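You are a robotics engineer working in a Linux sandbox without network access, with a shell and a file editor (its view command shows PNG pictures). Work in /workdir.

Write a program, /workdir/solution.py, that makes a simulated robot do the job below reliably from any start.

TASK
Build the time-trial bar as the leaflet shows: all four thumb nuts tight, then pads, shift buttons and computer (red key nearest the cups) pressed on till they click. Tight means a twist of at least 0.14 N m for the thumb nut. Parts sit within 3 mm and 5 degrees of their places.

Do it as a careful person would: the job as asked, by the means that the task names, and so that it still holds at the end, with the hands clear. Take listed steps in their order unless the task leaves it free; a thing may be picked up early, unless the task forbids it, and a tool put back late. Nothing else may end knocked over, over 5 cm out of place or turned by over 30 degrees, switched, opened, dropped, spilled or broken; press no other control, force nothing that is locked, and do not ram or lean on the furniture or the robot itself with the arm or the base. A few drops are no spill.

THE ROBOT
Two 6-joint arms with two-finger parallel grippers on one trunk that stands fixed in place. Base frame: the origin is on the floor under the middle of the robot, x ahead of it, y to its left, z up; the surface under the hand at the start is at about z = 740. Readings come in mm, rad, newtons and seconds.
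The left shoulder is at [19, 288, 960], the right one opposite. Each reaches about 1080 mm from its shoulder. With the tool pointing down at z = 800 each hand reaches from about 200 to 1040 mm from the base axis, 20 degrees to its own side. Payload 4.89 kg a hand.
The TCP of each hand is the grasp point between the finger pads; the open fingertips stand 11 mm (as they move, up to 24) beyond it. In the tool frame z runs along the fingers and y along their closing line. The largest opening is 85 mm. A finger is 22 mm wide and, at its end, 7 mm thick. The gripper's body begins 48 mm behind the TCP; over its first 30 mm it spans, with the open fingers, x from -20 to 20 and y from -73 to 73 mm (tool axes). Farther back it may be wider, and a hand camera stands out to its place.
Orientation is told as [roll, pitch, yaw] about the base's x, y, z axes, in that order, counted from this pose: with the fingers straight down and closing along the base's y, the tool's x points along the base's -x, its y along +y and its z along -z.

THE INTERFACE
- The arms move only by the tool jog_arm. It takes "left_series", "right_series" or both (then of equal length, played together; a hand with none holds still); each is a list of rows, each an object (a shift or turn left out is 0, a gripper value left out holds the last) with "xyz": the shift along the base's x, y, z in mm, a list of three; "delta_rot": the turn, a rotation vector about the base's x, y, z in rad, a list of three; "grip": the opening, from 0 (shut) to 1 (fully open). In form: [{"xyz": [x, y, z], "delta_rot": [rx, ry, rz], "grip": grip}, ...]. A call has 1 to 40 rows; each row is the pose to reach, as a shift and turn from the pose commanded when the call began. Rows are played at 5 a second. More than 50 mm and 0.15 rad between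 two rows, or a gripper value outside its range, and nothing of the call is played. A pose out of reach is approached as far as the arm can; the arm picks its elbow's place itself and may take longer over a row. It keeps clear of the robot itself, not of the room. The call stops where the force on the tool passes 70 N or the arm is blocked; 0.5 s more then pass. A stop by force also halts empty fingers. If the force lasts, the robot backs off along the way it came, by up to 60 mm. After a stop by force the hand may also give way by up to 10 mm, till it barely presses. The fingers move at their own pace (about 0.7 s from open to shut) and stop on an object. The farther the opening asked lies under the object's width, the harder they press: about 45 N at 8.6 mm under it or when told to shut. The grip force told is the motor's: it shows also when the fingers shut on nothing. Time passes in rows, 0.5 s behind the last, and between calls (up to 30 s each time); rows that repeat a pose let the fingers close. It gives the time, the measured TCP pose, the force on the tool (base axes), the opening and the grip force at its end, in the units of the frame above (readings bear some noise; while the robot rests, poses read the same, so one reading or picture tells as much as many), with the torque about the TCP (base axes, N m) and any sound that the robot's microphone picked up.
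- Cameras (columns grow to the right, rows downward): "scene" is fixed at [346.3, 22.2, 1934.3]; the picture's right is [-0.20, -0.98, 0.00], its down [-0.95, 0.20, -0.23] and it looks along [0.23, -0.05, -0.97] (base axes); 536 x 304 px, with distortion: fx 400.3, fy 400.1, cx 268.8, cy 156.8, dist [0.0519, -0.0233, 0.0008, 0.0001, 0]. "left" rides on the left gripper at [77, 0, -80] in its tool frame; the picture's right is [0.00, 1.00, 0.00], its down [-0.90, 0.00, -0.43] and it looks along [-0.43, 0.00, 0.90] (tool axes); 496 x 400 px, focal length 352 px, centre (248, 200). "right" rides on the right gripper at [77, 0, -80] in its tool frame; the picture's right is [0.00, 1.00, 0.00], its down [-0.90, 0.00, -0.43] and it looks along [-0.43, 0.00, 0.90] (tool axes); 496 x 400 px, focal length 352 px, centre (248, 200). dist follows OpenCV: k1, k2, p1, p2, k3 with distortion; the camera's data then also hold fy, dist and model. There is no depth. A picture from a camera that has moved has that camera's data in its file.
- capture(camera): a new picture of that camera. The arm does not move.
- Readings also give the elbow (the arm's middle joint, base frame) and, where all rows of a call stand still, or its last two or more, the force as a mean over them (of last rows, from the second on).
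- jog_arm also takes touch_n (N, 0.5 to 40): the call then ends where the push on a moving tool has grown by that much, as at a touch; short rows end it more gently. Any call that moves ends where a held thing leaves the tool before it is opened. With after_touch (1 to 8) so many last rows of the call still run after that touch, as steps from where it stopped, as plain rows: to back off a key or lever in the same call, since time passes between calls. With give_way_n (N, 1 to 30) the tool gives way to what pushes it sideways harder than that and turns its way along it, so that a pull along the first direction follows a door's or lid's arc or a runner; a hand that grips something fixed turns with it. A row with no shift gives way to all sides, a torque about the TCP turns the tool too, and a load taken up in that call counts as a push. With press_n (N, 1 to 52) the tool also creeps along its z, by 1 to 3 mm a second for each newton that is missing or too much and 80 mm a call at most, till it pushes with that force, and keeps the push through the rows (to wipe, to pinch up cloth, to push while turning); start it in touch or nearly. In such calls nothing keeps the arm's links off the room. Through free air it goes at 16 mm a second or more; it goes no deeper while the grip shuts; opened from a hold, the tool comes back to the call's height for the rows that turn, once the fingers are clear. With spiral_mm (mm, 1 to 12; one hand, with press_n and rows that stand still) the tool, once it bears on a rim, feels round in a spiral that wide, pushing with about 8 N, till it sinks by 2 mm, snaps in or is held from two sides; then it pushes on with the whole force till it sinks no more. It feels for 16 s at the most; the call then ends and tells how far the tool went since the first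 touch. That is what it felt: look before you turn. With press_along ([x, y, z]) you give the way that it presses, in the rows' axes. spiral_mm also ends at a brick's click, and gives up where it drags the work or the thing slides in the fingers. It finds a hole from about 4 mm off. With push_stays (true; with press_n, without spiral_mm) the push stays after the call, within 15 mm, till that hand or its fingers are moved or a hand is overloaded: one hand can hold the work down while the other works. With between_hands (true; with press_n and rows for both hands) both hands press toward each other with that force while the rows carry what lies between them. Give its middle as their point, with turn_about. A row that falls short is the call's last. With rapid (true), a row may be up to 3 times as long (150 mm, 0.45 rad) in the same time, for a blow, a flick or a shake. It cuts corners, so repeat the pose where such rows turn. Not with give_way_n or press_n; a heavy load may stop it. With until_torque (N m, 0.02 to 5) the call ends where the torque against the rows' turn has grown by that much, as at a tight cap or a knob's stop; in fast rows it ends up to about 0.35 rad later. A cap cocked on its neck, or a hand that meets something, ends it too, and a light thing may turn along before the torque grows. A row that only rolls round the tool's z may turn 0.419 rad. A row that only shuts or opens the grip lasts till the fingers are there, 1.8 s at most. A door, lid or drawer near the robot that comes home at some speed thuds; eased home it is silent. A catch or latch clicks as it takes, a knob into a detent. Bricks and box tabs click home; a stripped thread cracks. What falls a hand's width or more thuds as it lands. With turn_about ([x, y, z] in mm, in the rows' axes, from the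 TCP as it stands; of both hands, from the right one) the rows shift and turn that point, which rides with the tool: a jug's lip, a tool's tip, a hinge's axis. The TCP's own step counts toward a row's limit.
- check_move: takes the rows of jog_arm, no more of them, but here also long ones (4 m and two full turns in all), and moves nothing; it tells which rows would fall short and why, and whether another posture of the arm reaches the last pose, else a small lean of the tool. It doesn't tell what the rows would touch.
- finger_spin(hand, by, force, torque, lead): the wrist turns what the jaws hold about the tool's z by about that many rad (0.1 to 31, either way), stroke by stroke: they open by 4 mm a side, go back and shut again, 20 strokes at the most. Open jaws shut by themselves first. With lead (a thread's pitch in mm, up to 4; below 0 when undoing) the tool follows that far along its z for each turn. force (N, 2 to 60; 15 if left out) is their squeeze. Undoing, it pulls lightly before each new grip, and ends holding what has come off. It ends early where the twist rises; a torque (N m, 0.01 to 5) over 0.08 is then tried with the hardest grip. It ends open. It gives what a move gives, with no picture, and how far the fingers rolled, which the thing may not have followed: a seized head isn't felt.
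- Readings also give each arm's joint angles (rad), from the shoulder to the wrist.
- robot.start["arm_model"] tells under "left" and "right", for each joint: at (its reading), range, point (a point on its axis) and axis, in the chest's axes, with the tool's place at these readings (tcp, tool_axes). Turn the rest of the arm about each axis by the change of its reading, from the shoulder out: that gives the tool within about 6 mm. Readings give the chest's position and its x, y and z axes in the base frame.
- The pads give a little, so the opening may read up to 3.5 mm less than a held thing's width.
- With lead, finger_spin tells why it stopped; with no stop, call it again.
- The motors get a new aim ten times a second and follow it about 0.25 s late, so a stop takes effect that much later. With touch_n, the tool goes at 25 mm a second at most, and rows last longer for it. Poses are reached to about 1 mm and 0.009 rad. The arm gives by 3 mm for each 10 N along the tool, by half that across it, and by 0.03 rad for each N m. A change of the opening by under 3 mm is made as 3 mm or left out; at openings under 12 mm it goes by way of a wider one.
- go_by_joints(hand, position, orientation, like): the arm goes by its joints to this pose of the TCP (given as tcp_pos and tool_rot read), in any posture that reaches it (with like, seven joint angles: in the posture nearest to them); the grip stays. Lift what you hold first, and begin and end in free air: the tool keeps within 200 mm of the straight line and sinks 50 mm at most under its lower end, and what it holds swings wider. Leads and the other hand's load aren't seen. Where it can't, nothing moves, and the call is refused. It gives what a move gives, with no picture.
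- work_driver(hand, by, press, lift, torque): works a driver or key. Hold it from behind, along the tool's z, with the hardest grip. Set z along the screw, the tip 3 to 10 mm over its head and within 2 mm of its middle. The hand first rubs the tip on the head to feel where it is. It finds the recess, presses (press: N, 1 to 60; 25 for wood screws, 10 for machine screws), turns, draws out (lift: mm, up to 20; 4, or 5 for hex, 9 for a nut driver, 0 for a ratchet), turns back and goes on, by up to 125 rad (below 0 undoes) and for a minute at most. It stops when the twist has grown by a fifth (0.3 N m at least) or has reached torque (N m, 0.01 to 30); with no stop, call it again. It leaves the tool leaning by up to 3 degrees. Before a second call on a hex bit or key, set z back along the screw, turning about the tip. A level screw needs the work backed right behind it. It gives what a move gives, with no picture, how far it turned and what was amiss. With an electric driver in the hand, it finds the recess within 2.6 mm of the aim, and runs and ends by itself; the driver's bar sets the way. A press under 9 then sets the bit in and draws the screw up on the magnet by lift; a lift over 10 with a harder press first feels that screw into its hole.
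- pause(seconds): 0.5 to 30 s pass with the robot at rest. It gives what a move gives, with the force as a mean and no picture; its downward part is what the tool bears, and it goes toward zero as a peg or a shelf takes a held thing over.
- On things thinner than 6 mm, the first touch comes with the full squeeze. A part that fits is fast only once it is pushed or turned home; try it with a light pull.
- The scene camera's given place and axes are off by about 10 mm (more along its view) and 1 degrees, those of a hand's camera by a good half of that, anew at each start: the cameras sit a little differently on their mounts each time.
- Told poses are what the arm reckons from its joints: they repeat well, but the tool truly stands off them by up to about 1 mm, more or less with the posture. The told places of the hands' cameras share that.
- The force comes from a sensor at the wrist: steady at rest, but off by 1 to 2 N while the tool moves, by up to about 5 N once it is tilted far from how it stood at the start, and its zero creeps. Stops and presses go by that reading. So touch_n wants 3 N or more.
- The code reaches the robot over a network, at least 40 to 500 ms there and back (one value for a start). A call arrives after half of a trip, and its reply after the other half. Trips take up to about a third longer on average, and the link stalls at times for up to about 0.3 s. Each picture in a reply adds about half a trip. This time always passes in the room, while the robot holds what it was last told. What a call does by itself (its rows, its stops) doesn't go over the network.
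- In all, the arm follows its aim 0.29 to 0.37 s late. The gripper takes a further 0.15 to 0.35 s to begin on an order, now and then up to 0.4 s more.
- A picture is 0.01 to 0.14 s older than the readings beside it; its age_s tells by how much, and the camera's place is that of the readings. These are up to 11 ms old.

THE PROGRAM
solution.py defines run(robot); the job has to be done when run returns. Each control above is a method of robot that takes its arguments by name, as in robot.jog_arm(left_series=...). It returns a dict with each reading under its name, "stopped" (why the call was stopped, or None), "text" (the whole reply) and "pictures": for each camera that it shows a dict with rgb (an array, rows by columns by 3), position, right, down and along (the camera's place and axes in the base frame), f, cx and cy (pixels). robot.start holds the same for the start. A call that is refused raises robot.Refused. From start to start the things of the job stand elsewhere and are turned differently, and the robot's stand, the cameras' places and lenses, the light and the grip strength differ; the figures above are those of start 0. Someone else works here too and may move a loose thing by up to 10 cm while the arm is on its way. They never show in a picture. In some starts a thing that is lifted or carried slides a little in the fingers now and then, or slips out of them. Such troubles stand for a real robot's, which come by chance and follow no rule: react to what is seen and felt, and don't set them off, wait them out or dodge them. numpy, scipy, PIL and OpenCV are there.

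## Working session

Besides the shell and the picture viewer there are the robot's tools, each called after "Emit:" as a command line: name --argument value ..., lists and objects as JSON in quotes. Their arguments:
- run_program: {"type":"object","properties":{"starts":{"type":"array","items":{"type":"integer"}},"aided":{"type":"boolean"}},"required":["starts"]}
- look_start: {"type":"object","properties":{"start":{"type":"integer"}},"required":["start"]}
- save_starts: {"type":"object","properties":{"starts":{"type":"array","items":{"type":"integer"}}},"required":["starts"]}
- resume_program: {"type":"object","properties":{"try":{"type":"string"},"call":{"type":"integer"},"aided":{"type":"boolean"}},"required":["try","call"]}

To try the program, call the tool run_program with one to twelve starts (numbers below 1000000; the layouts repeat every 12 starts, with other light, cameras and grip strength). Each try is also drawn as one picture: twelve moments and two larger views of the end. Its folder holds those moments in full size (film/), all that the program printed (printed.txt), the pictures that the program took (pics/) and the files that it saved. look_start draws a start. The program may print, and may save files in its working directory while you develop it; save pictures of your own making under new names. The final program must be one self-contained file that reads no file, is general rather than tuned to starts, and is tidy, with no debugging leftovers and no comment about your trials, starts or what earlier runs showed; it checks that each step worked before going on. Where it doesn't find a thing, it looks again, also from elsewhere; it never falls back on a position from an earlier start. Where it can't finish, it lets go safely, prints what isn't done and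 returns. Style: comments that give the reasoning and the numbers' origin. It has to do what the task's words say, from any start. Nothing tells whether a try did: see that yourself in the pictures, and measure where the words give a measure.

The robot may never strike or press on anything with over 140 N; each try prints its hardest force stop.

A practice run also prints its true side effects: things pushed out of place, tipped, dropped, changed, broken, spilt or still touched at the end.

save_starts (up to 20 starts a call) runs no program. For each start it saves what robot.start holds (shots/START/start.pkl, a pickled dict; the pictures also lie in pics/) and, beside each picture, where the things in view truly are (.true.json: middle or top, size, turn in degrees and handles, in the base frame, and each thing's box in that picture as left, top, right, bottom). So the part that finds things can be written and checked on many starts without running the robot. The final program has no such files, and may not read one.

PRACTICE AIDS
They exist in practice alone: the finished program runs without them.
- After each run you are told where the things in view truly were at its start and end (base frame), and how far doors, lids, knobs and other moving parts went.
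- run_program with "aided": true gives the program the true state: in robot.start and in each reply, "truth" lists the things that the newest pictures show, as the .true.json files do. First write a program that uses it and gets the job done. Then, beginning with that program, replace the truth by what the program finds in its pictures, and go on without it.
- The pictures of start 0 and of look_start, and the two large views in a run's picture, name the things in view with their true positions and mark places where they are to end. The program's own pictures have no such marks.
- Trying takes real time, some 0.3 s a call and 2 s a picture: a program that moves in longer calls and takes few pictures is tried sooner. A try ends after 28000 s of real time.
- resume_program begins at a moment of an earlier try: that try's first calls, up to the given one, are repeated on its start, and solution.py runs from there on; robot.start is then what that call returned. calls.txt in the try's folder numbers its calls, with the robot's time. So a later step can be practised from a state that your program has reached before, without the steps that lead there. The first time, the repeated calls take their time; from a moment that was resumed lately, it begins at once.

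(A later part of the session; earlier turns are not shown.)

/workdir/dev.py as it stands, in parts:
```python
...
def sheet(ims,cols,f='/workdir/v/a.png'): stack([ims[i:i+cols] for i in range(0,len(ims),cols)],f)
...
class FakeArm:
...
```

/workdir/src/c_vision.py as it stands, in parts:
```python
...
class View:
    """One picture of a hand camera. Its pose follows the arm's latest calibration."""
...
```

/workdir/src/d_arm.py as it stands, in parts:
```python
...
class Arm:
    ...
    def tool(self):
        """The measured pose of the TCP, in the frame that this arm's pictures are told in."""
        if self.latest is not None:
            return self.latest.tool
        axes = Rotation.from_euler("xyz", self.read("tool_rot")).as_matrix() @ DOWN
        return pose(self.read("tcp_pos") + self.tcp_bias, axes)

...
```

Emit:
run_program --starts '[0,1,2,3,4,5,6,7,8,9,10,11]'

```text
start 0: the program ran to its end; ended at 109 s after 58 calls; force stops 0; side effects: none; picture: runs/012_start0/film.png
truly, at the start (base frame, mm): tall red riser middle [627.0, 342.0, 750.0], turned 52.0 degrees; tall red riser middle [789.0, -478.0, 750.0], turned -94.0 degrees; short silver riser middle [861.0, 399.0, 745.0], turned 152.0 degrees; short silver riser middle [846.0, -350.0, 745.0], turned 50.0 degrees; blue bridge middle [798.0, -31.0, 746.0], turned -88.0 degrees; bar extension middle [720.0, 163.0, 782.0], turned 53.0 degrees; bar extension middle [692.0, -248.0, 782.0], turned -102.0 degrees; white arm cup middle [595.0, 485.0, 750.0], turned 14.0 degrees; white arm cup middle [626.0, -377.0, 750.0], turned -92.0 degrees; thumb nut middle [522.0, 166.0, 746.0], turned -84.0 degrees; thumb nut middle [582.0, -69.0, 746.0], turned 121.0 degrees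; grey arm pad middle [751.0, 327.0, 750.0], turned -74.0 degrees; orange shift button middle [534.0, 20.0, 752.0], turned -177.0 degrees; thumb nut middle [544.0, -397.0, 746.0], turned -96.0 degrees; thumb nut middle [495.0, -53.0, 746.0], turned 158.0 degrees; grey arm pad middle [434.0, -249.0, 750.0], turned -122.0 degrees
truly, at the end (base frame, mm): tall red riser middle [627.0, 342.0, 750.0], turned 52.0 degrees; tall red riser middle [789.0, -478.0, 750.0], turned -94.0 degrees; short silver riser middle [861.0, 399.0, 745.0], turned 152.0 degrees; short silver riser middle [846.0, -350.0, 745.0], turned 50.0 degrees; blue bridge middle [798.0, -31.0, 746.0], turned -88.0 degrees; bar extension middle [720.0, 163.0, 782.0], turned 53.0 degrees; bar extension middle [692.0, -248.0, 782.0], turned -102.0 degrees; white arm cup middle [595.0, 485.0, 750.0], turned 14.0 degrees; white arm cup middle [626.0, -377.0, 750.0], turned -92.0 degrees; thumb nut middle [522.0, 166.0, 746.0], turned -84.0 degrees; thumb nut middle [582.0, -69.0, 746.0], turned 121.0 degrees; grey arm pad middle [751.0, 327.0, 750.0], turned -74.0 degrees; orange shift button middle [534.0, 20.0, 752.0], turned -177.0 degrees; thumb nut middle [544.0, -397.0, 746.0], turned -96.0 degrees; thumb nut middle [495.0, -53.0, 746.0], turned 158.0 degrees; grey arm pad middle [434.0, -249.0, 750.0], turned -122.0 degrees
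STOP stopped in row 11 (left hand): the arm was blocked (forearm on something outside); the commanded pose is now the measured one
STOP stopped in row 10 (left hand): the arm was blocked (forearm on something outside); the commanded pose is now the measured one
short left 3 {'time': '18.4', 'the left forearm leant on something, up ': '', 'stops so far': '2', 'stopped in row 10 (left hand)': 'the arm was blocked (forearm o'}
STOP stopped in row 11 (left hand): the arm was blocked (forearm on something outside); the commanded pose is now the measured one

start 1: the program ran to its end; ended at 96 s after 58 calls; force stops 0; side effects: none; picture: runs/012_start1/film.png
truly, at the start (base frame, mm): tall red riser middle [868.0, 203.0, 750.0], turned 23.0 degrees; tall red riser middle [512.0, -399.0, 750.0], turned 0.0 degrees; short silver riser middle [640.0, 410.0, 745.0], turned 17.0 degrees; short silver riser middle [846.0, -598.0, 745.0], turned 1.0 degrees; blue bridge middle [798.0, -35.0, 746.0], turned -90.0 degrees; bar extension middle [649.0, 245.0, 782.0], turned -79.0 degrees; bar extension middle [545.0, -273.0, 782.0], turned -93.0 degrees; white arm cup middle [528.0, 375.0, 750.0], turned 33.0 degrees; white arm cup middle [668.0, -387.0, 750.0], turned 120.0 degrees; thumb nut middle [501.0, 106.0, 746.0], turned 19.0 degrees; grey arm pad middle [810.0, 372.0, 750.0], turned -89.0 degrees; orange shift button middle [788.0, 80.0, 752.0], turned 34.0 degrees; thumb nut middle [568.0, 178.0, 746.0], turned -154.0 degrees; thumb nut middle [567.0, -95.0, 746.0], turned 108.0 degrees; grey arm pad middle [388.0, -80.0, 750.0], turned -123.0 degrees; orange shift button middle [454.0, -206.0, 752.0], turned -155.0 degrees
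truly, at the end (base frame, mm): tall red riser middle [868.0, 203.0, 750.0], turned 23.0 degrees; tall red riser middle [512.0, -399.0, 750.0], turned 0.0 degrees; short silver riser middle [640.0, 410.0, 745.0], turned 17.0 degrees; short silver riser middle [846.0, -598.0, 745.0], turned 1.0 degrees; blue bridge middle [798.0, -35.0, 746.0], turned -90.0 degrees; bar extension middle [649.0, 245.0, 782.0], turned -79.0 degrees; bar extension middle [545.0, -273.0, 782.0], turned -93.0 degrees; white arm cup middle [528.0, 375.0, 750.0], turned 33.0 degrees; white arm cup middle [668.0, -387.0, 750.0], turned 120.0 degrees; thumb nut middle [501.0, 106.0, 746.0], turned 19.0 degrees; grey arm pad middle [810.0, 372.0, 750.0], turned -89.0 degrees; orange shift button middle [788.0, 80.0, 752.0], turned 34.0 degrees; thumb nut middle [568.0, 178.0, 746.0], turned -154.0 degrees; thumb nut middle [567.0, -95.0, 746.0], turned 108.0 degrees; grey arm pad middle [388.0, -80.0, 750.0], turned -123.0 degrees; orange shift button middle [454.0, -206.0, 752.0], turned -155.0 degrees
STOP stopped in row 9 (left hand): the arm was blocked; the commanded pose is now the measured one
STOP stopped in row 4 (left hand): the arm was blocked; the commanded pose is now the measured one
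short left 0 {'time': '6.4', 'the left forearm leant on something, up ': '', 'stops so far': '2', 'stopped in row 4 (left hand)': 'the arm was blocked; the comma'}
STOP stopped in row 10 (left hand): the arm was blocked (forearm on something outside); the commanded pose is now the measured one
short left 3 {'time': '14.9', 'the left forearm leant on something, up ': '', 'stops so far': '3', 'stopped in row 10 (left hand)': 'the arm was blocked (forearm o'}
STOP stopped in row 11 (left hand): the arm was blocked (forearm on something outside); the commanded pose is now the measured one

start 2: the program ran to its end; ended at 93 s after 58 calls; force stops 0; side effects: none; picture: runs/012_start2/film.png
truly, at the start (base frame, mm): tall red riser middle [448.0, 157.0, 750.0], turned 12.0 degrees; tall red riser middle [444.0, -339.0, 750.0], turned -16.0 degrees; short silver riser middle [439.0, 488.0, 745.0], turned -131.0 degrees; short silver riser middle [659.0, -369.0, 745.0], turned 127.0 degrees; blue bridge middle [673.0, 21.0, 746.0], turned 4.0 degrees; bar extension middle [620.0, 354.0, 782.0], turned -92.0 degrees; bar extension middle [603.0, -132.0, 782.0], turned 109.0 degrees; white arm cup middle [340.0, 283.0, 750.0], turned -22.0 degrees; white arm cup middle [385.0, -175.0, 750.0], turned -36.0 degrees; thumb nut middle [477.0, 61.0, 746.0], turned -137.0 degrees; thumb nut middle [642.0, 146.0, 746.0], turned -175.0 degrees; grey arm pad middle [703.0, 459.0, 750.0], turned 155.0 degrees; orange shift button middle [536.0, 468.0, 752.0], turned -170.0 degrees; thumb nut middle [486.0, -45.0, 746.0], turned 114.0 degrees; thumb nut middle [486.0, -223.0, 746.0], turned -35.0 degrees; grey arm pad middle [652.0, -253.0, 750.0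], turned -127.0 degrees
truly, at the end (base frame, mm): tall red riser middle [448.0, 157.0, 750.0], turned 12.0 degrees; tall red riser middle [444.0, -339.0, 750.0], turned -16.0 degrees; short silver riser middle [439.0, 488.0, 745.0], turned -131.0 degrees; short silver riser middle [659.0, -369.0, 745.0], turned 127.0 degrees; blue bridge middle [673.0, 21.0, 746.0], turned 4.0 degrees; bar extension middle [620.0, 354.0, 782.0], turned -92.0 degrees; bar extension middle [603.0, -132.0, 782.0], turned 109.0 degrees; white arm cup middle [340.0, 283.0, 750.0], turned -22.0 degrees; white arm cup middle [385.0, -175.0, 750.0], turned -36.0 degrees; thumb nut middle [477.0, 61.0, 746.0], turned -137.0 degrees; thumb nut middle [642.0, 146.0, 746.0], turned -175.0 degrees; grey arm pad middle [703.0, 459.0, 750.0], turned 155.0 degrees; orange shift button middle [536.0, 468.0, 752.0], turned -170.0 degrees; thumb nut middle [486.0, -45.0, 746.0], turned 114.0 degrees; thumb nut middle [486.0, -223.0, 746.0], turned -35.0 degrees; grey arm pad middle [652.0, -253.0, 750.0], turned -127.0 degrees

start 3: the program ran to its end; ended at 98 s after 58 calls; force stops 0; side effects: none; picture: runs/012_start3/film.png
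truly, at the start (base frame, mm): tall red riser middle [886.0, 309.0, 750.0], turned -126.0 degrees; tall red riser middle [395.0, -535.0, 750.0], turned 70.0 degrees; short silver riser middle [594.0, 431.0, 745.0], turned -147.0 degrees; short silver riser middle [759.0, -563.0, 745.0], turned -169.0 degrees; blue bridge middle [730.0, -92.0, 746.0], turned -89.0 degrees; bar extension middle [596.0, 79.0, 782.0], turned -95.0 degrees; bar extension middle [675.0, -283.0, 782.0], turned -132.0 degrees; white arm cup middle [359.0, 100.0, 750.0], turned -106.0 degrees; white arm cup middle [454.0, -265.0, 750.0], turned 1.0 degrees; thumb nut middle [516.0, 318.0, 746.0], turned 130.0 degrees; thumb nut middle [781.0, 138.0, 746.0], turned -98.0 degrees; grey arm pad middle [573.0, 215.0, 750.0], turned 148.0 degrees; orange shift button middle [658.0, 15.0, 752.0], turned 24.0 degrees; thumb nut middle [503.0, -93.0, 746.0], turned 141.0 degrees; thumb nut middle [450.0, -378.0, 746.0], turned 109.0 degrees; grey arm pad middle [544.0, -485.0, 750.0], turned 112.0 degrees
truly, at the end (base frame, mm): tall red riser middle [886.0, 309.0, 750.0], turned -126.0 degrees; tall red riser middle [395.0, -535.0, 750.0], turned 70.0 degrees; short silver riser middle [594.0, 431.0, 745.0], turned -147.0 degrees; short silver riser middle [759.0, -563.0, 745.0], turned -169.0 degrees; blue bridge middle [730.0, -92.0, 746.0], turned -89.0 degrees; bar extension middle [596.0, 79.0, 782.0], turned -95.0 degrees; bar extension middle [675.0, -283.0, 782.0], turned -132.0 degrees; white arm cup middle [359.0, 100.0, 750.0], turned -106.0 degrees; white arm cup middle [454.0, -265.0, 750.0], turned 1.0 degrees; thumb nut middle [516.0, 318.0, 746.0], turned 130.0 degrees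; thumb nut middle [781.0, 138.0, 746.0], turned -98.0 degrees; grey arm pad middle [573.0, 215.0, 750.0], turned 148.0 degrees; orange shift button middle [658.0, 15.0, 752.0], turned 24.0 degrees; thumb nut middle [503.0, -93.0, 746.0], turned 141.0 degrees; thumb nut middle [450.0, -378.0, 746.0], turned 109.0 degrees; grey arm pad middle [544.0, -485.0, 750.0], turned 112.0 degrees
STOP stopped in row 8 (left hand): the arm was blocked (forearm on something outside); the commanded pose is now the measured one
STOP stopped in row 4 (left hand): the arm was blocked; the commanded pose is now the measured one
short left 0 {'time': '7.0', 'the left forearm leant on something, up ': '', 'stops so far': '2', 'stopped in row 4 (left hand)': 'the arm was blocked; the comma'}
STOP stopped in row 9 (left hand): the arm was blocked (forearm on something outside); the commanded pose is now the measured one
short left 3 {'time': '15.8', 'the left forearm leant on something, up ': '', 'stops so far': '3', 'stopped in row 9 (left hand)': 'the arm was blocked (forearm o'}
STOP stopped in row 4 (left hand): the arm was blocked; the commanded pose is now the measured one
short left 4 {'time': '18.2', 'the left forearm leant on something, up ': '', 'stops so far': '4', 'stopped in row 4 (left hand)': 'the arm was blocked; the comma'}
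STOP stopped in row 8 (left hand): the arm was blocked (forearm on something outside); the commanded pose is now the measured one

start 4: the program ran to its end; ended at 96 s after 58 calls; force stops 0; side effects: none; picture: runs/012_start4/film.png
truly, at the start (base frame, mm): tall red riser middle [970.0, 417.0, 750.0], turned 106.0 degrees; tall red riser middle [860.0, -272.0, 750.0], turned 76.0 degrees; short silver riser middle [728.0, 421.0, 745.0], turned 143.0 degrees; short silver riser middle [739.0, -340.0, 745.0], turned -21.0 degrees; blue bridge middle [810.0, 101.0, 746.0], turned -76.0 degrees; bar extension middle [538.0, 145.0, 782.0], turned 176.0 degrees; bar extension middle [476.0, -140.0, 782.0], turned -11.0 degrees; white arm cup middle [663.0, 272.0, 750.0], turned -138.0 degrees; white arm cup middle [626.0, -346.0, 750.0], turned -90.0 degrees; thumb nut middle [519.0, 309.0, 746.0], turned 141.0 degrees; thumb nut middle [864.0, 349.0, 746.0], turned -138.0 degrees; grey arm pad middle [833.0, 262.0, 750.0], turned 24.0 degrees; thumb nut middle [886.0, -120.0, 746.0], turned -144.0 degrees; thumb nut middle [593.0, 25.0, 746.0], turned -126.0 degrees; grey arm pad middle [773.0, -107.0, 750.0], turned 168.0 degrees; orange shift button middle [715.0, -261.0, 752.0], turned -84.0 degrees
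truly, at the end (base frame, mm): tall red riser middle [970.0, 417.0, 750.0], turned 106.0 degrees; tall red riser middle [860.0, -272.0, 750.0], turned 76.0 degrees; short silver riser middle [728.0, 421.0, 745.0], turned 143.0 degrees; short silver riser middle [739.0, -340.0, 745.0], turned -21.0 degrees; blue bridge middle [810.0, 101.0, 746.0], turned -76.0 degrees; bar extension middle [538.0, 145.0, 782.0], turned 176.0 degrees; bar extension middle [476.0, -140.0, 782.0], turned -11.0 degrees; white arm cup middle [663.0, 272.0, 750.0], turned -138.0 degrees; white arm cup middle [626.0, -346.0, 750.0], turned -90.0 degrees; thumb nut middle [519.0, 309.0, 746.0], turned 141.0 degrees; thumb nut middle [864.0, 349.0, 746.0], turned -138.0 degrees; grey arm pad middle [833.0, 262.0, 750.0], turned 24.0 degrees; orange shift button middle [760.0, -21.0, 752.0], turned -75.0 degrees; thumb nut middle [886.0, -120.0, 746.0], turned -144.0 degrees; thumb nut middle [593.0, 25.0, 746.0], turned -126.0 degrees; grey arm pad middle [773.0, -107.0, 750.0], turned 168.0 degrees

start 5: the program ran to its end; ended at 114 s after 58 calls; force stops 0; side effects: none; picture: runs/012_start5/film.png
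truly, at the start (base frame, mm): tall red riser middle [867.0, 447.0, 750.0], turned -139.0 degrees; tall red riser middle [536.0, -319.0, 750.0], turned -150.0 degrees; short silver riser middle [835.0, 94.0, 745.0], turned -12.0 degrees; short silver riser middle [1031.0, -415.0, 745.0], turned -21.0 degrees; blue bridge middle [880.0, -83.0, 746.0], turned 96.0 degrees; bar extension middle [650.0, 156.0, 782.0], turned 97.0 degrees; bar extension middle [819.0, -276.0, 782.0], turned -77.0 degrees; white arm cup middle [615.0, 287.0, 750.0], turned 69.0 degrees; white arm cup middle [582.0, -145.0, 750.0], turned 116.0 degrees; thumb nut middle [796.0, 318.0, 746.0], turned -84.0 degrees; thumb nut middle [652.0, 63.0, 746.0], turned -91.0 degrees; grey arm pad middle [897.0, 240.0, 750.0], turned 161.0 degrees; orange shift button middle [1083.0, 239.0, 752.0], turned -133.0 degrees; thumb nut middle [679.0, -3.0, 746.0], turned 92.0 degrees; thumb nut middle [664.0, -335.0, 746.0], turned -5.0 degrees; grey arm pad middle [812.0, -418.0, 750.0], turned -67.0 degrees
truly, at the end (base frame, mm): tall red riser middle [867.0, 447.0, 750.0], turned -139.0 degrees; tall red riser middle [536.0, -319.0, 750.0], turned -150.0 degrees; short silver riser middle [835.0, 94.0, 745.0], turned -12.0 degrees; short silver riser middle [1031.0, -415.0, 745.0], turned -21.0 degrees; blue bridge middle [880.0, -83.0, 746.0], turned 96.0 degrees; bar extension middle [650.0, 156.0, 782.0], turned 97.0 degrees; bar extension middle [819.0, -276.0, 782.0], turned -77.0 degrees; white arm cup middle [615.0, 287.0, 750.0], turned 69.0 degrees; white arm cup middle [582.0, -145.0, 750.0], turned 116.0 degrees; thumb nut middle [796.0, 318.0, 746.0], turned -84.0 degrees; thumb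 nut middle [652.0, 63.0, 746.0], turned -91.0 degrees; grey arm pad middle [897.0, 240.0, 750.0], turned 161.0 degrees; orange shift button middle [1083.0, 239.0, 752.0], turned -133.0 degrees; thumb nut middle [679.0, -3.0, 746.0], turned 92.0 degrees; thumb nut middle [664.0, -335.0, 746.0], turned -5.0 degrees; grey arm pad middle [812.0, -418.0, 750.0], turned -67.0 degrees
STOP stopped in row 10 (left hand): the arm was blocked (forearm on something outside); the commanded pose is now the measured one
STOP stopped in row 3 (left hand): the arm was blocked (forearm on something outside); the commanded pose is now the measured one
short left 0 {'time': '9.3', 'the left forearm leant on something, up ': '', 'stops so far': '2', 'stopped in row 3 (left hand)': 'the arm was blocked (forearm o'}
STOP stopped in row 10 (left hand): the arm was blocked (forearm on something outside); the commanded pose is now the measured one
short left 3 {'time': '20.3', 'the left forearm leant on something, up ': '', 'stops so far': '3', 'stopped in row 10 (left hand)': 'the arm was blocked (forearm o'}
STOP stopped in row 11 (left hand): the arm was blocked (forearm on something outside); the commanded pose is now the measured one

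start 6: the program ran to its end; ended at 100 s after 58 calls; force stops 0; side effects: none; picture: runs/012_start6/film.png
truly, at the start (base frame, mm): tall red riser middle [683.0, 335.0, 750.0], turned 82.0 degrees; tall red riser middle [713.0, -506.0, 750.0], turned -178.0 degrees; short silver riser middle [507.0, 147.0, 745.0], turned 37.0 degrees; short silver riser middle [515.0, -335.0, 745.0], turned -107.0 degrees; blue bridge middle [836.0, -98.0, 746.0], turned -90.0 degrees; bar extension middle [724.0, 140.0, 782.0], turned -67.0 degrees; bar extension middle [718.0, -273.0, 782.0], turned -102.0 degrees; white arm cup middle [775.0, 436.0, 750.0], turned 41.0 degrees; white arm cup middle [688.0, -389.0, 750.0], turned -8.0 degrees; thumb nut middle [629.0, -14.0, 746.0], turned -74.0 degrees; thumb nut middle [508.0, -24.0, 746.0], turned -51.0 degrees; grey arm pad middle [959.0, 274.0, 750.0], turned 9.0 degrees; orange shift button middle [792.0, 45.0, 752.0], turned -175.0 degrees; thumb nut middle [632.0, -175.0, 746.0], turned -162.0 degrees; thumb nut middle [485.0, -422.0, 746.0], turned -43.0 degrees; grey arm pad middle [796.0, -498.0, 750.0], turned 166.0 degrees
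truly, at the end (base frame, mm): tall red riser middle [683.0, 335.0, 750.0], turned 82.0 degrees; tall red riser middle [713.0, -506.0, 750.0], turned -178.0 degrees; short silver riser middle [507.0, 147.0, 745.0], turned 37.0 degrees; short silver riser middle [515.0, -335.0, 745.0], turned -107.0 degrees; blue bridge middle [836.0, -98.0, 746.0], turned -90.0 degrees; bar extension middle [724.0, 140.0, 782.0], turned -67.0 degrees; bar extension middle [718.0, -273.0, 782.0], turned -102.0 degrees; white arm cup middle [775.0, 436.0, 750.0], turned 41.0 degrees; white arm cup middle [688.0, -389.0, 750.0], turned -8.0 degrees; thumb nut middle [629.0, -14.0, 746.0], turned -74.0 degrees; thumb nut middle [508.0, -24.0, 746.0], turned -51.0 degrees; grey arm pad middle [959.0, 274.0, 750.0], turned 9.0 degrees; orange shift button middle [792.0, 45.0, 752.0], turned -175.0 degrees; thumb nut middle [632.0, -175.0, 746.0], turned -162.0 degrees; thumb nut middle [485.0, -422.0, 746.0], turned -43.0 degrees; grey arm pad middle [796.0, -498.0, 750.0], turned 166.0 degrees
STOP stopped in row 9 (left hand): the arm was blocked (forearm on something outside); the commanded pose is now the measured one
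STOP stopped in row 4 (left hand): the arm was blocked; the commanded pose is now the measured one
short left 0 {'time': '7.5', 'the left forearm leant on something, up ': '', 'stops so far': '2', 'stopped in row 4 (left hand)': 'the arm was blocked; the comma'}
STOP stopped in row 8 (left hand): the arm was blocked (forearm on something outside); the commanded pose is now the measured one
short left 3 {'time': '16.5', 'the left forearm leant on something, up ': '', 'stops so far': '3', 'stopped in row 8 (left hand)': 'the arm was blocked (forearm o'}
STOP stopped in row 5 (left hand): the arm was blocked; the commanded pose is now the measured one
short left 4 {'time': '18.3', 'the left forearm leant on something, up ': '', 'stops so far': '4', 'stopped in row 5 (left hand)': 'the arm was blocked; the comma'}
STOP stopped in row 9 (left hand): the arm was blocked (forearm on something outside); the commanded pose is now the measured one

start 7: the program ran to its end; ended at 106 s after 58 calls; force stops 0; side effects: none; picture: runs/012_start7/film.png
truly, at the start (base frame, mm): tall red riser middle [486.0, 203.0, 750.0], turned -131.0 degrees; tall red riser middle [500.0, -195.0, 750.0], turned -51.0 degrees; short silver riser middle [853.0, 558.0, 745.0], turned -119.0 degrees; short silver riser middle [515.0, -322.0, 745.0], turned 12.0 degrees; blue bridge middle [783.0, 47.0, 746.0], turned -96.0 degrees; bar extension middle [764.0, 322.0, 782.0], turned -91.0 degrees; bar extension middle [722.0, -170.0, 782.0], turned -107.0 degrees; white arm cup middle [646.0, 525.0, 750.0], turned -19.0 degrees; white arm cup middle [455.0, -15.0, 750.0], turned 124.0 degrees; thumb nut middle [453.0, 355.0, 746.0], turned -28.0 degrees; thumb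 nut middle [635.0, 273.0, 746.0], turned 38.0 degrees; grey arm pad middle [858.0, 464.0, 750.0], turned -69.0 degrees; orange shift button middle [705.0, 179.0, 752.0], turned 154.0 degrees; thumb nut middle [599.0, 166.0, 746.0], turned -57.0 degrees; thumb nut middle [853.0, -62.0, 746.0], turned -105.0 degrees; grey arm pad middle [764.0, -284.0, 750.0], turned -97.0 degrees
truly, at the end (base frame, mm): tall red riser middle [486.0, 203.0, 750.0], turned -131.0 degrees; tall red riser middle [500.0, -195.0, 750.0], turned -51.0 degrees; short silver riser middle [853.0, 558.0, 745.0], turned -119.0 degrees; short silver riser middle [515.0, -322.0, 745.0], turned 12.0 degrees; blue bridge middle [783.0, 47.0, 746.0], turned -96.0 degrees; bar extension middle [764.0, 322.0, 782.0], turned -91.0 degrees; bar extension middle [722.0, -170.0, 782.0], turned -107.0 degrees; white arm cup middle [646.0, 525.0, 750.0], turned -19.0 degrees; white arm cup middle [455.0, -15.0, 750.0], turned 124.0 degrees; thumb nut middle [453.0, 355.0, 746.0], turned -28.0 degrees; thumb nut middle [635.0, 273.0, 746.0], turned 38.0 degrees; grey arm pad middle [858.0, 464.0, 750.0], turned -69.0 degrees; orange shift button middle [705.0, 179.0, 752.0], turned 154.0 degrees; thumb nut middle [599.0, 166.0, 746.0], turned -57.0 degrees; thumb nut middle [853.0, -62.0, 746.0], turned -105.0 degrees; grey arm pad middle [764.0, -284.0, 750.0], turned -97.0 degrees

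start 8: the program ran to its end; ended at 111 s after 58 calls; force stops 0; side effects: pressed on workstation with the arm or base; picture: runs/012_start8/film.png
truly, at the start (base frame, mm): tall red riser middle [727.0, 175.0, 750.0], turned -54.0 degrees; tall red riser middle [667.0, -229.0, 750.0], turned 167.0 degrees; short silver riser middle [619.0, 238.0, 745.0], turned -92.0 degrees; short silver riser middle [856.0, -475.0, 745.0], turned -106.0 degrees; blue bridge middle [732.0, -22.0, 746.0], turned -87.0 degrees; bar extension middle [583.0, 447.0, 782.0], turned -105.0 degrees; bar extension middle [675.0, -340.0, 782.0], turned -83.0 degrees; white arm cup middle [423.0, 180.0, 750.0], turned 6.0 degrees; white arm cup middle [394.0, -389.0, 750.0], turned 78.0 degrees; thumb nut middle [647.0, 147.0, 746.0], turned -169.0 degrees; thumb nut middle [508.0, -210.0, 746.0], turned 94.0 degrees; grey arm pad middle [804.0, 359.0, 750.0], turned 157.0 degrees; orange shift button middle [677.0, 308.0, 752.0], turned -49.0 degrees; thumb nut middle [560.0, 21.0, 746.0], turned -20.0 degrees; thumb nut middle [398.0, -279.0, 746.0], turned -25.0 degrees; grey arm pad middle [660.0, -423.0, 750.0], turned -92.0 degrees
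truly, at the end (base frame, mm): tall red riser middle [727.0, 175.0, 750.0], turned -54.0 degrees; tall red riser middle [667.0, -229.0, 750.0], turned 167.0 degrees; short silver riser middle [619.0, 238.0, 745.0], turned -92.0 degrees; short silver riser middle [856.0, -475.0, 745.0], turned -106.0 degrees; blue bridge middle [732.0, -22.0, 746.0], turned -87.0 degrees; bar extension middle [583.0, 447.0, 782.0], turned -105.0 degrees; bar extension middle [675.0, -340.0, 782.0], turned -83.0 degrees; white arm cup middle [423.0, 180.0, 750.0], turned 6.0 degrees; white arm cup middle [394.0, -389.0, 750.0], turned 78.0 degrees; thumb nut middle [647.0, 147.0, 746.0], turned -169.0 degrees; thumb nut middle [508.0, -210.0, 746.0], turned 94.0 degrees; grey arm pad middle [804.0, 359.0, 750.0], turned 157.0 degrees; orange shift button middle [677.0, 308.0, 752.0], turned -49.0 degrees; thumb nut middle [560.0, 21.0, 746.0], turned -20.0 degrees; thumb nut middle [398.0, -279.0, 746.0], turned -25.0 degrees; grey arm pad middle [660.0, -423.0, 750.0], turned -92.0 degrees
STOP stopped in row 6 (left hand): the arm was blocked (forearm on something outside); the commanded pose is now the measured one
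STOP stopped in row 3 (left hand): the arm was blocked; the commanded pose is now the measured one
short left 0 {'time': '9.0', 'the left forearm leant on something, up ': '', 'stops so far': '2', 'stopped in row 3 (left hand)': 'the arm was blocked; the comma'}
STOP stopped in row 9 (left hand): the arm was blocked (forearm on something outside); the commanded pose is now the measured one
short left 3 {'time': '19.3', 'the left forearm leant on something, up ': '', 'hardest press of base, trunk or arm so f': '183 N', 'stops so far': '3', 'stopped in row 9 (left hand)': 'the arm was blocked (forearm o'}
STOP stopped in row 4 (left hand): the arm was blocked; the commanded pose is now the measured one
short left 4 {'time': '21.3', 'the left forearm leant on something, up ': '', 'hardest press of base, trunk or arm so f': '183 N', 'stops so far': '4', 'stopped in row 4 (left hand)': 'the arm was blocked; the comma'}
STOP stopped in row 8 (left hand): the arm was blocked (forearm on something outside); the commanded pose is now the measured one

start 9: the program ran to its end; ended at 102 s after 58 calls; force stops 0; side effects: none; picture: runs/012_start9/film.png
truly, at the start (base frame, mm): tall red riser middle [514.0, 75.0, 750.0], turned -24.0 degrees; tall red riser middle [448.0, -175.0, 750.0], turned -127.0 degrees; short silver riser middle [768.0, 246.0, 745.0], turned -145.0 degrees; short silver riser middle [751.0, -470.0, 745.0], turned 88.0 degrees; blue bridge middle [744.0, -10.0, 746.0], turned -88.0 degrees; bar extension middle [505.0, 334.0, 782.0], turned 57.0 degrees; bar extension middle [750.0, -262.0, 782.0], turned -96.0 degrees; white arm cup middle [823.0, 362.0, 750.0], turned 159.0 degrees; white arm cup middle [537.0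, -285.0, 750.0], turned -96.0 degrees; thumb nut middle [517.0, 151.0, 746.0], turned 8.0 degrees; thumb nut middle [536.0, -204.0, 746.0], turned 23.0 degrees; grey arm pad middle [657.0, 125.0, 750.0], turned -100.0 degrees; orange shift button middle [700.0, 320.0, 752.0], turned -66.0 degrees; thumb nut middle [444.0, -277.0, 746.0], turned 28.0 degrees; thumb nut middle [713.0, -128.0, 746.0], turned -8.0 degrees; grey arm pad middle [710.0, -356.0, 750.0], turned -70.0 degrees
truly, at the end (base frame, mm): tall red riser middle [514.0, 75.0, 750.0], turned -24.0 degrees; tall red riser middle [448.0, -175.0, 750.0], turned -127.0 degrees; short silver riser middle [768.0, 246.0, 745.0], turned -145.0 degrees; short silver riser middle [751.0, -470.0, 745.0], turned 88.0 degrees; blue bridge middle [744.0, -10.0, 746.0], turned -88.0 degrees; bar extension middle [505.0, 334.0, 782.0], turned 57.0 degrees; bar extension middle [750.0, -262.0, 782.0], turned -96.0 degrees; white arm cup middle [823.0, 362.0, 750.0], turned 159.0 degrees; white arm cup middle [537.0, -285.0, 750.0], turned -96.0 degrees; thumb nut middle [517.0, 151.0, 746.0], turned 8.0 degrees; thumb nut middle [536.0, -204.0, 746.0], turned 23.0 degrees; grey arm pad middle [657.0, 125.0, 750.0], turned -100.0 degrees; orange shift button middle [700.0, 320.0, 752.0], turned -66.0 degrees; thumb nut middle [444.0, -277.0, 746.0], turned 28.0 degrees; thumb nut middle [713.0, -128.0, 746.0], turned -8.0 degrees; grey arm pad middle [710.0, -356.0, 750.0], turned -70.0 degrees

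start 10: the program ran to its end; ended at 102 s after 58 calls; force stops 0; side effects: none; picture: runs/012_start10/film.png
truly, at the start (base frame, mm): tall red riser middle [792.0, 313.0, 750.0], turned 104.0 degrees; tall red riser middle [587.0, -428.0, 750.0], turned -45.0 degrees; short silver riser middle [718.0, 42.0, 745.0], turned -129.0 degrees; short silver riser middle [478.0, -505.0, 745.0], turned -23.0 degrees; blue bridge middle [681.0, -91.0, 746.0], turned -90.0 degrees; bar extension middle [443.0, 124.0, 782.0], turned 86.0 degrees; bar extension middle [646.0, -292.0, 782.0], turned -90.0 degrees; white arm cup middle [513.0, 334.0, 750.0], turned -98.0 degrees; white arm cup middle [333.0, -337.0, 750.0], turned -114.0 degrees; thumb nut middle [374.0, -59.0, 746.0], turned 131.0 degrees; thumb nut middle [612.0, 341.0, 746.0], turned 33.0 degrees; grey arm pad middle [704.0, 211.0, 750.0], turned -162.0 degrees; orange shift button middle [640.0, -218.0, 752.0], turned 55.0 degrees; thumb nut middle [512.0, -166.0, 746.0], turned -176.0 degrees; thumb nut middle [488.0, -278.0, 746.0], turned 116.0 degrees; grey arm pad middle [774.0, -469.0, 750.0], turned -74.0 degrees
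truly, at the end (base frame, mm): tall red riser middle [792.0, 313.0, 750.0], turned 104.0 degrees; tall red riser middle [587.0, -428.0, 750.0], turned -45.0 degrees; short silver riser middle [718.0, 42.0, 745.0], turned -129.0 degrees; short silver riser middle [478.0, -505.0, 745.0], turned -23.0 degrees; blue bridge middle [681.0, -91.0, 746.0], turned -90.0 degrees; bar extension middle [443.0, 124.0, 782.0], turned 86.0 degrees; bar extension middle [646.0, -292.0, 782.0], turned -90.0 degrees; white arm cup middle [333.0, -337.0, 750.0], turned -114.0 degrees; thumb nut middle [374.0, -59.0, 746.0], turned 131.0 degrees; grey arm pad middle [704.0, 211.0, 750.0], turned -162.0 degrees; orange shift button middle [640.0, -218.0, 752.0], turned 55.0 degrees; thumb nut middle [512.0, -166.0, 746.0], turned -176.0 degrees; thumb nut middle [488.0, -278.0, 746.0], turned 116.0 degrees; grey arm pad middle [774.0, -469.0, 750.0], turned -74.0 degrees; orange shift button middle [642.0, 56.0, 752.0], turned 179.0 degrees; bike computer middle [698.0, -374.0, 749.0], turned 157.0 degrees
STOP stopped in row 9 (left hand): the arm was blocked (forearm on something outside); the commanded pose is now the measured one
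STOP stopped in row 4 (left hand): the arm was blocked; the commanded pose is now the measured one
short left 0 {'time': '8.2', 'the left forearm leant on something, up ': '', 'hardest press of base, trunk or arm so f': '48 N', 'stops so far': '2', 'stopped in row 4 (left hand)': 'the arm was blocked; the comma'}
STOP stopped in row 9 (left hand): the arm was blocked (forearm on something outside); the commanded pose is now the measured one
short left 3 {'time': '17.5', 'the left forearm leant on something, up ': '', 'hardest press of base, trunk or arm so f': '48 N', 'stops so far': '3', 'stopped in row 9 (left hand)': 'the arm was blocked (forearm o'}
STOP stopped in row 4 (left hand): the arm was blocked; the commanded pose is now the measured one
short left 4 {'time': '20.0', 'the left forearm leant on something, up ': '', 'hardest press of base, trunk or arm so f': '48 N', 'stops so far': '4', 'stopped in row 4 (left hand)': 'the arm was blocked; the comma'}
STOP stopped in row 9 (left hand): the arm was blocked (forearm on something outside); the commanded pose is now the measured one

start 11: the program ran to its end; ended at 94 s after 58 calls; force stops 0; side effects: none; picture: runs/012_start11/film.png
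truly, at the start (base frame, mm): tall red riser middle [546.0, 392.0, 750.0], turned -103.0 degrees; tall red riser middle [477.0, -541.0, 750.0], turned 65.0 degrees; short silver riser middle [453.0, 477.0, 745.0], turned -142.0 degrees; short silver riser middle [752.0, -547.0, 745.0], turned -90.0 degrees; blue bridge middle [712.0, 75.0, 746.0], turned 24.0 degrees; bar extension middle [658.0, 225.0, 782.0], turned -93.0 degrees; bar extension middle [444.0, -158.0, 782.0], turned 73.0 degrees; white arm cup middle [609.0, 307.0, 750.0], turned -94.0 degrees; white arm cup middle [482.0, -383.0, 750.0], turned -155.0 degrees; thumb nut middle [541.0, 71.0, 746.0], turned -53.0 degrees; thumb nut middle [492.0, 171.0, 746.0], turned 42.0 degrees; grey arm pad middle [651.0, 438.0, 750.0], turned -30.0 degrees; orange shift button middle [795.0, 336.0, 752.0], turned -57.0 degrees; thumb nut middle [532.0, -6.0, 746.0], turned -173.0 degrees; thumb nut middle [580.0, -259.0, 746.0], turned -119.0 degrees; grey arm pad middle [927.0, -403.0, 750.0], turned -140.0 degrees
truly, at the end (base frame, mm): tall red riser middle [546.0, 392.0, 750.0], turned -103.0 degrees; tall red riser middle [477.0, -541.0, 750.0], turned 65.0 degrees; short silver riser middle [453.0, 477.0, 745.0], turned -142.0 degrees; short silver riser middle [752.0, -547.0, 745.0], turned -90.0 degrees; blue bridge middle [712.0, 75.0, 746.0], turned 24.0 degrees; bar extension middle [658.0, 225.0, 782.0], turned -93.0 degrees; bar extension middle [444.0, -158.0, 782.0], turned 73.0 degrees; white arm cup middle [609.0, 307.0, 750.0], turned -94.0 degrees; white arm cup middle [482.0, -383.0, 750.0], turned -155.0 degrees; thumb nut middle [541.0, 71.0, 746.0], turned -53.0 degrees; thumb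 nut middle [492.0, 171.0, 746.0], turned 42.0 degrees; grey arm pad middle [651.0, 438.0, 750.0], turned -30.0 degrees; orange shift button middle [795.0, 336.0, 752.0], turned -57.0 degrees; thumb nut middle [532.0, -6.0, 746.0], turned -173.0 degrees; thumb nut middle [580.0, -259.0, 746.0], turned -119.0 degrees; grey arm pad middle [927.0, -403.0, 750.0], turned -140.0 degrees
STOP stopped in row 8 (left hand): the arm was blocked; the commanded pose is now the measured one
STOP stopped in row 10 (left hand): the arm was blocked (forearm on something outside); the commanded pose is now the measured one
short left 3 {'time': '15.2', 'the left forearm leant on something, up ': '', 'stops so far': '2', 'stopped in row 10 (left hand)': 'the arm was blocked (forearm o'}
STOP stopped in row 11 (left hand): the arm was blocked; the commanded pose is now the measured one
```

View /workdir/runs/012_start8/film.png

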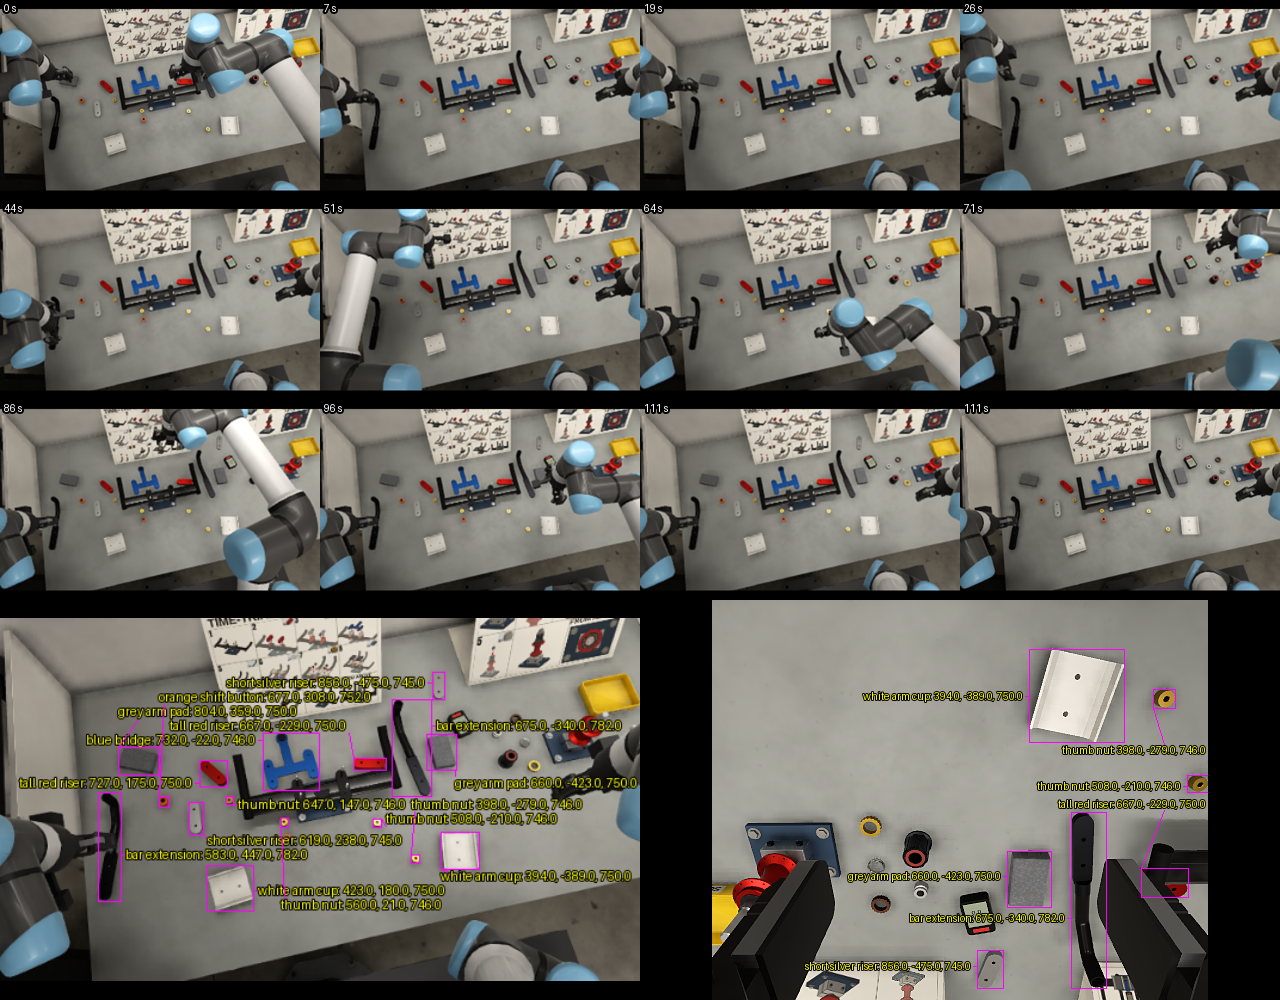

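```bash
cd /workdir; python3 - <<'E'
from dev import *
for n in range(12):
    d=pickle.load(open(f'runs/012_start{n}/shots.pkl','rb'))
    print(n,[(t,View(p,FakeArm()).tool[:3,3].round().tolist()) for h,t,p in d['shots'] if h=='left' and t in (0,3,4)])
d=pickle.load(open(f'runs/012_start8/shots.pkl','rb'))
ims=[]
for h,t,p in d['shots']:
    if h=='left':
        im=np.ascontiguousarray(p['rgb'][::-1,::-1,::-1]);cv2.putText(im,f'{h} {t}',(4,390),0,.6,(0,255,255),1);ims.append(im)
sheet(ims,4)
E
```

```text
0 [(0, [349.0, 500.0, 1060.0]), (3, [619.0, 446.0, 1060.0]), (4, [759.0, 420.0, 1059.0])]
1 [(0, [426.0, 475.0, 1094.0]), (3, [619.0, 444.0, 1061.0]), (4, [761.0, 420.0, 1060.0])]
2 [(0, [351.0, 501.0, 1060.0]), (3, [620.0, 501.0, 1060.0]), (4, [761.0, 421.0, 1060.0])]
3 [(0, [464.0, 377.0, 1096.0]), (3, [620.0, 368.0, 1060.0]), (4, [654.0, 366.0, 1061.0])]
4 [(0, [349.0, 499.0, 1060.0]), (3, [619.0, 500.0, 1060.0]), (4, [759.0, 420.0, 1060.0])]
5 [(0, [410.0, 470.0, 1097.0]), (3, [621.0, 420.0, 1061.0]), (4, [761.0, 419.0, 1061.0])]
6 [(0, [435.0, 396.0, 1095.0]), (3, [620.0, 355.0, 1060.0]), (4, [673.0, 377.0, 1061.0])]
7 [(0, [350.0, 502.0, 1061.0]), (3, [619.0, 501.0, 1060.0]), (4, [759.0, 421.0, 1060.0])]
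8 [(0, [549.0, 368.0, 1095.0]), (3, [619.0, 371.0, 1058.0]), (4, [643.0, 378.0, 1059.0])]
9 [(0, [350.0, 499.0, 1060.0]), (3, [620.0, 498.0, 1060.0]), (4, [760.0, 419.0, 1060.0])]
10 [(0, [440.0, 373.0, 1096.0]), (3, [619.0, 370.0, 1061.0]), (4, [650.0, 367.0, 1063.0])]
11 [(0, [352.0, 501.0, 1060.0]), (3, [621.0, 446.0, 1060.0]), (4, [761.0, 421.0, 1059.0])]
```

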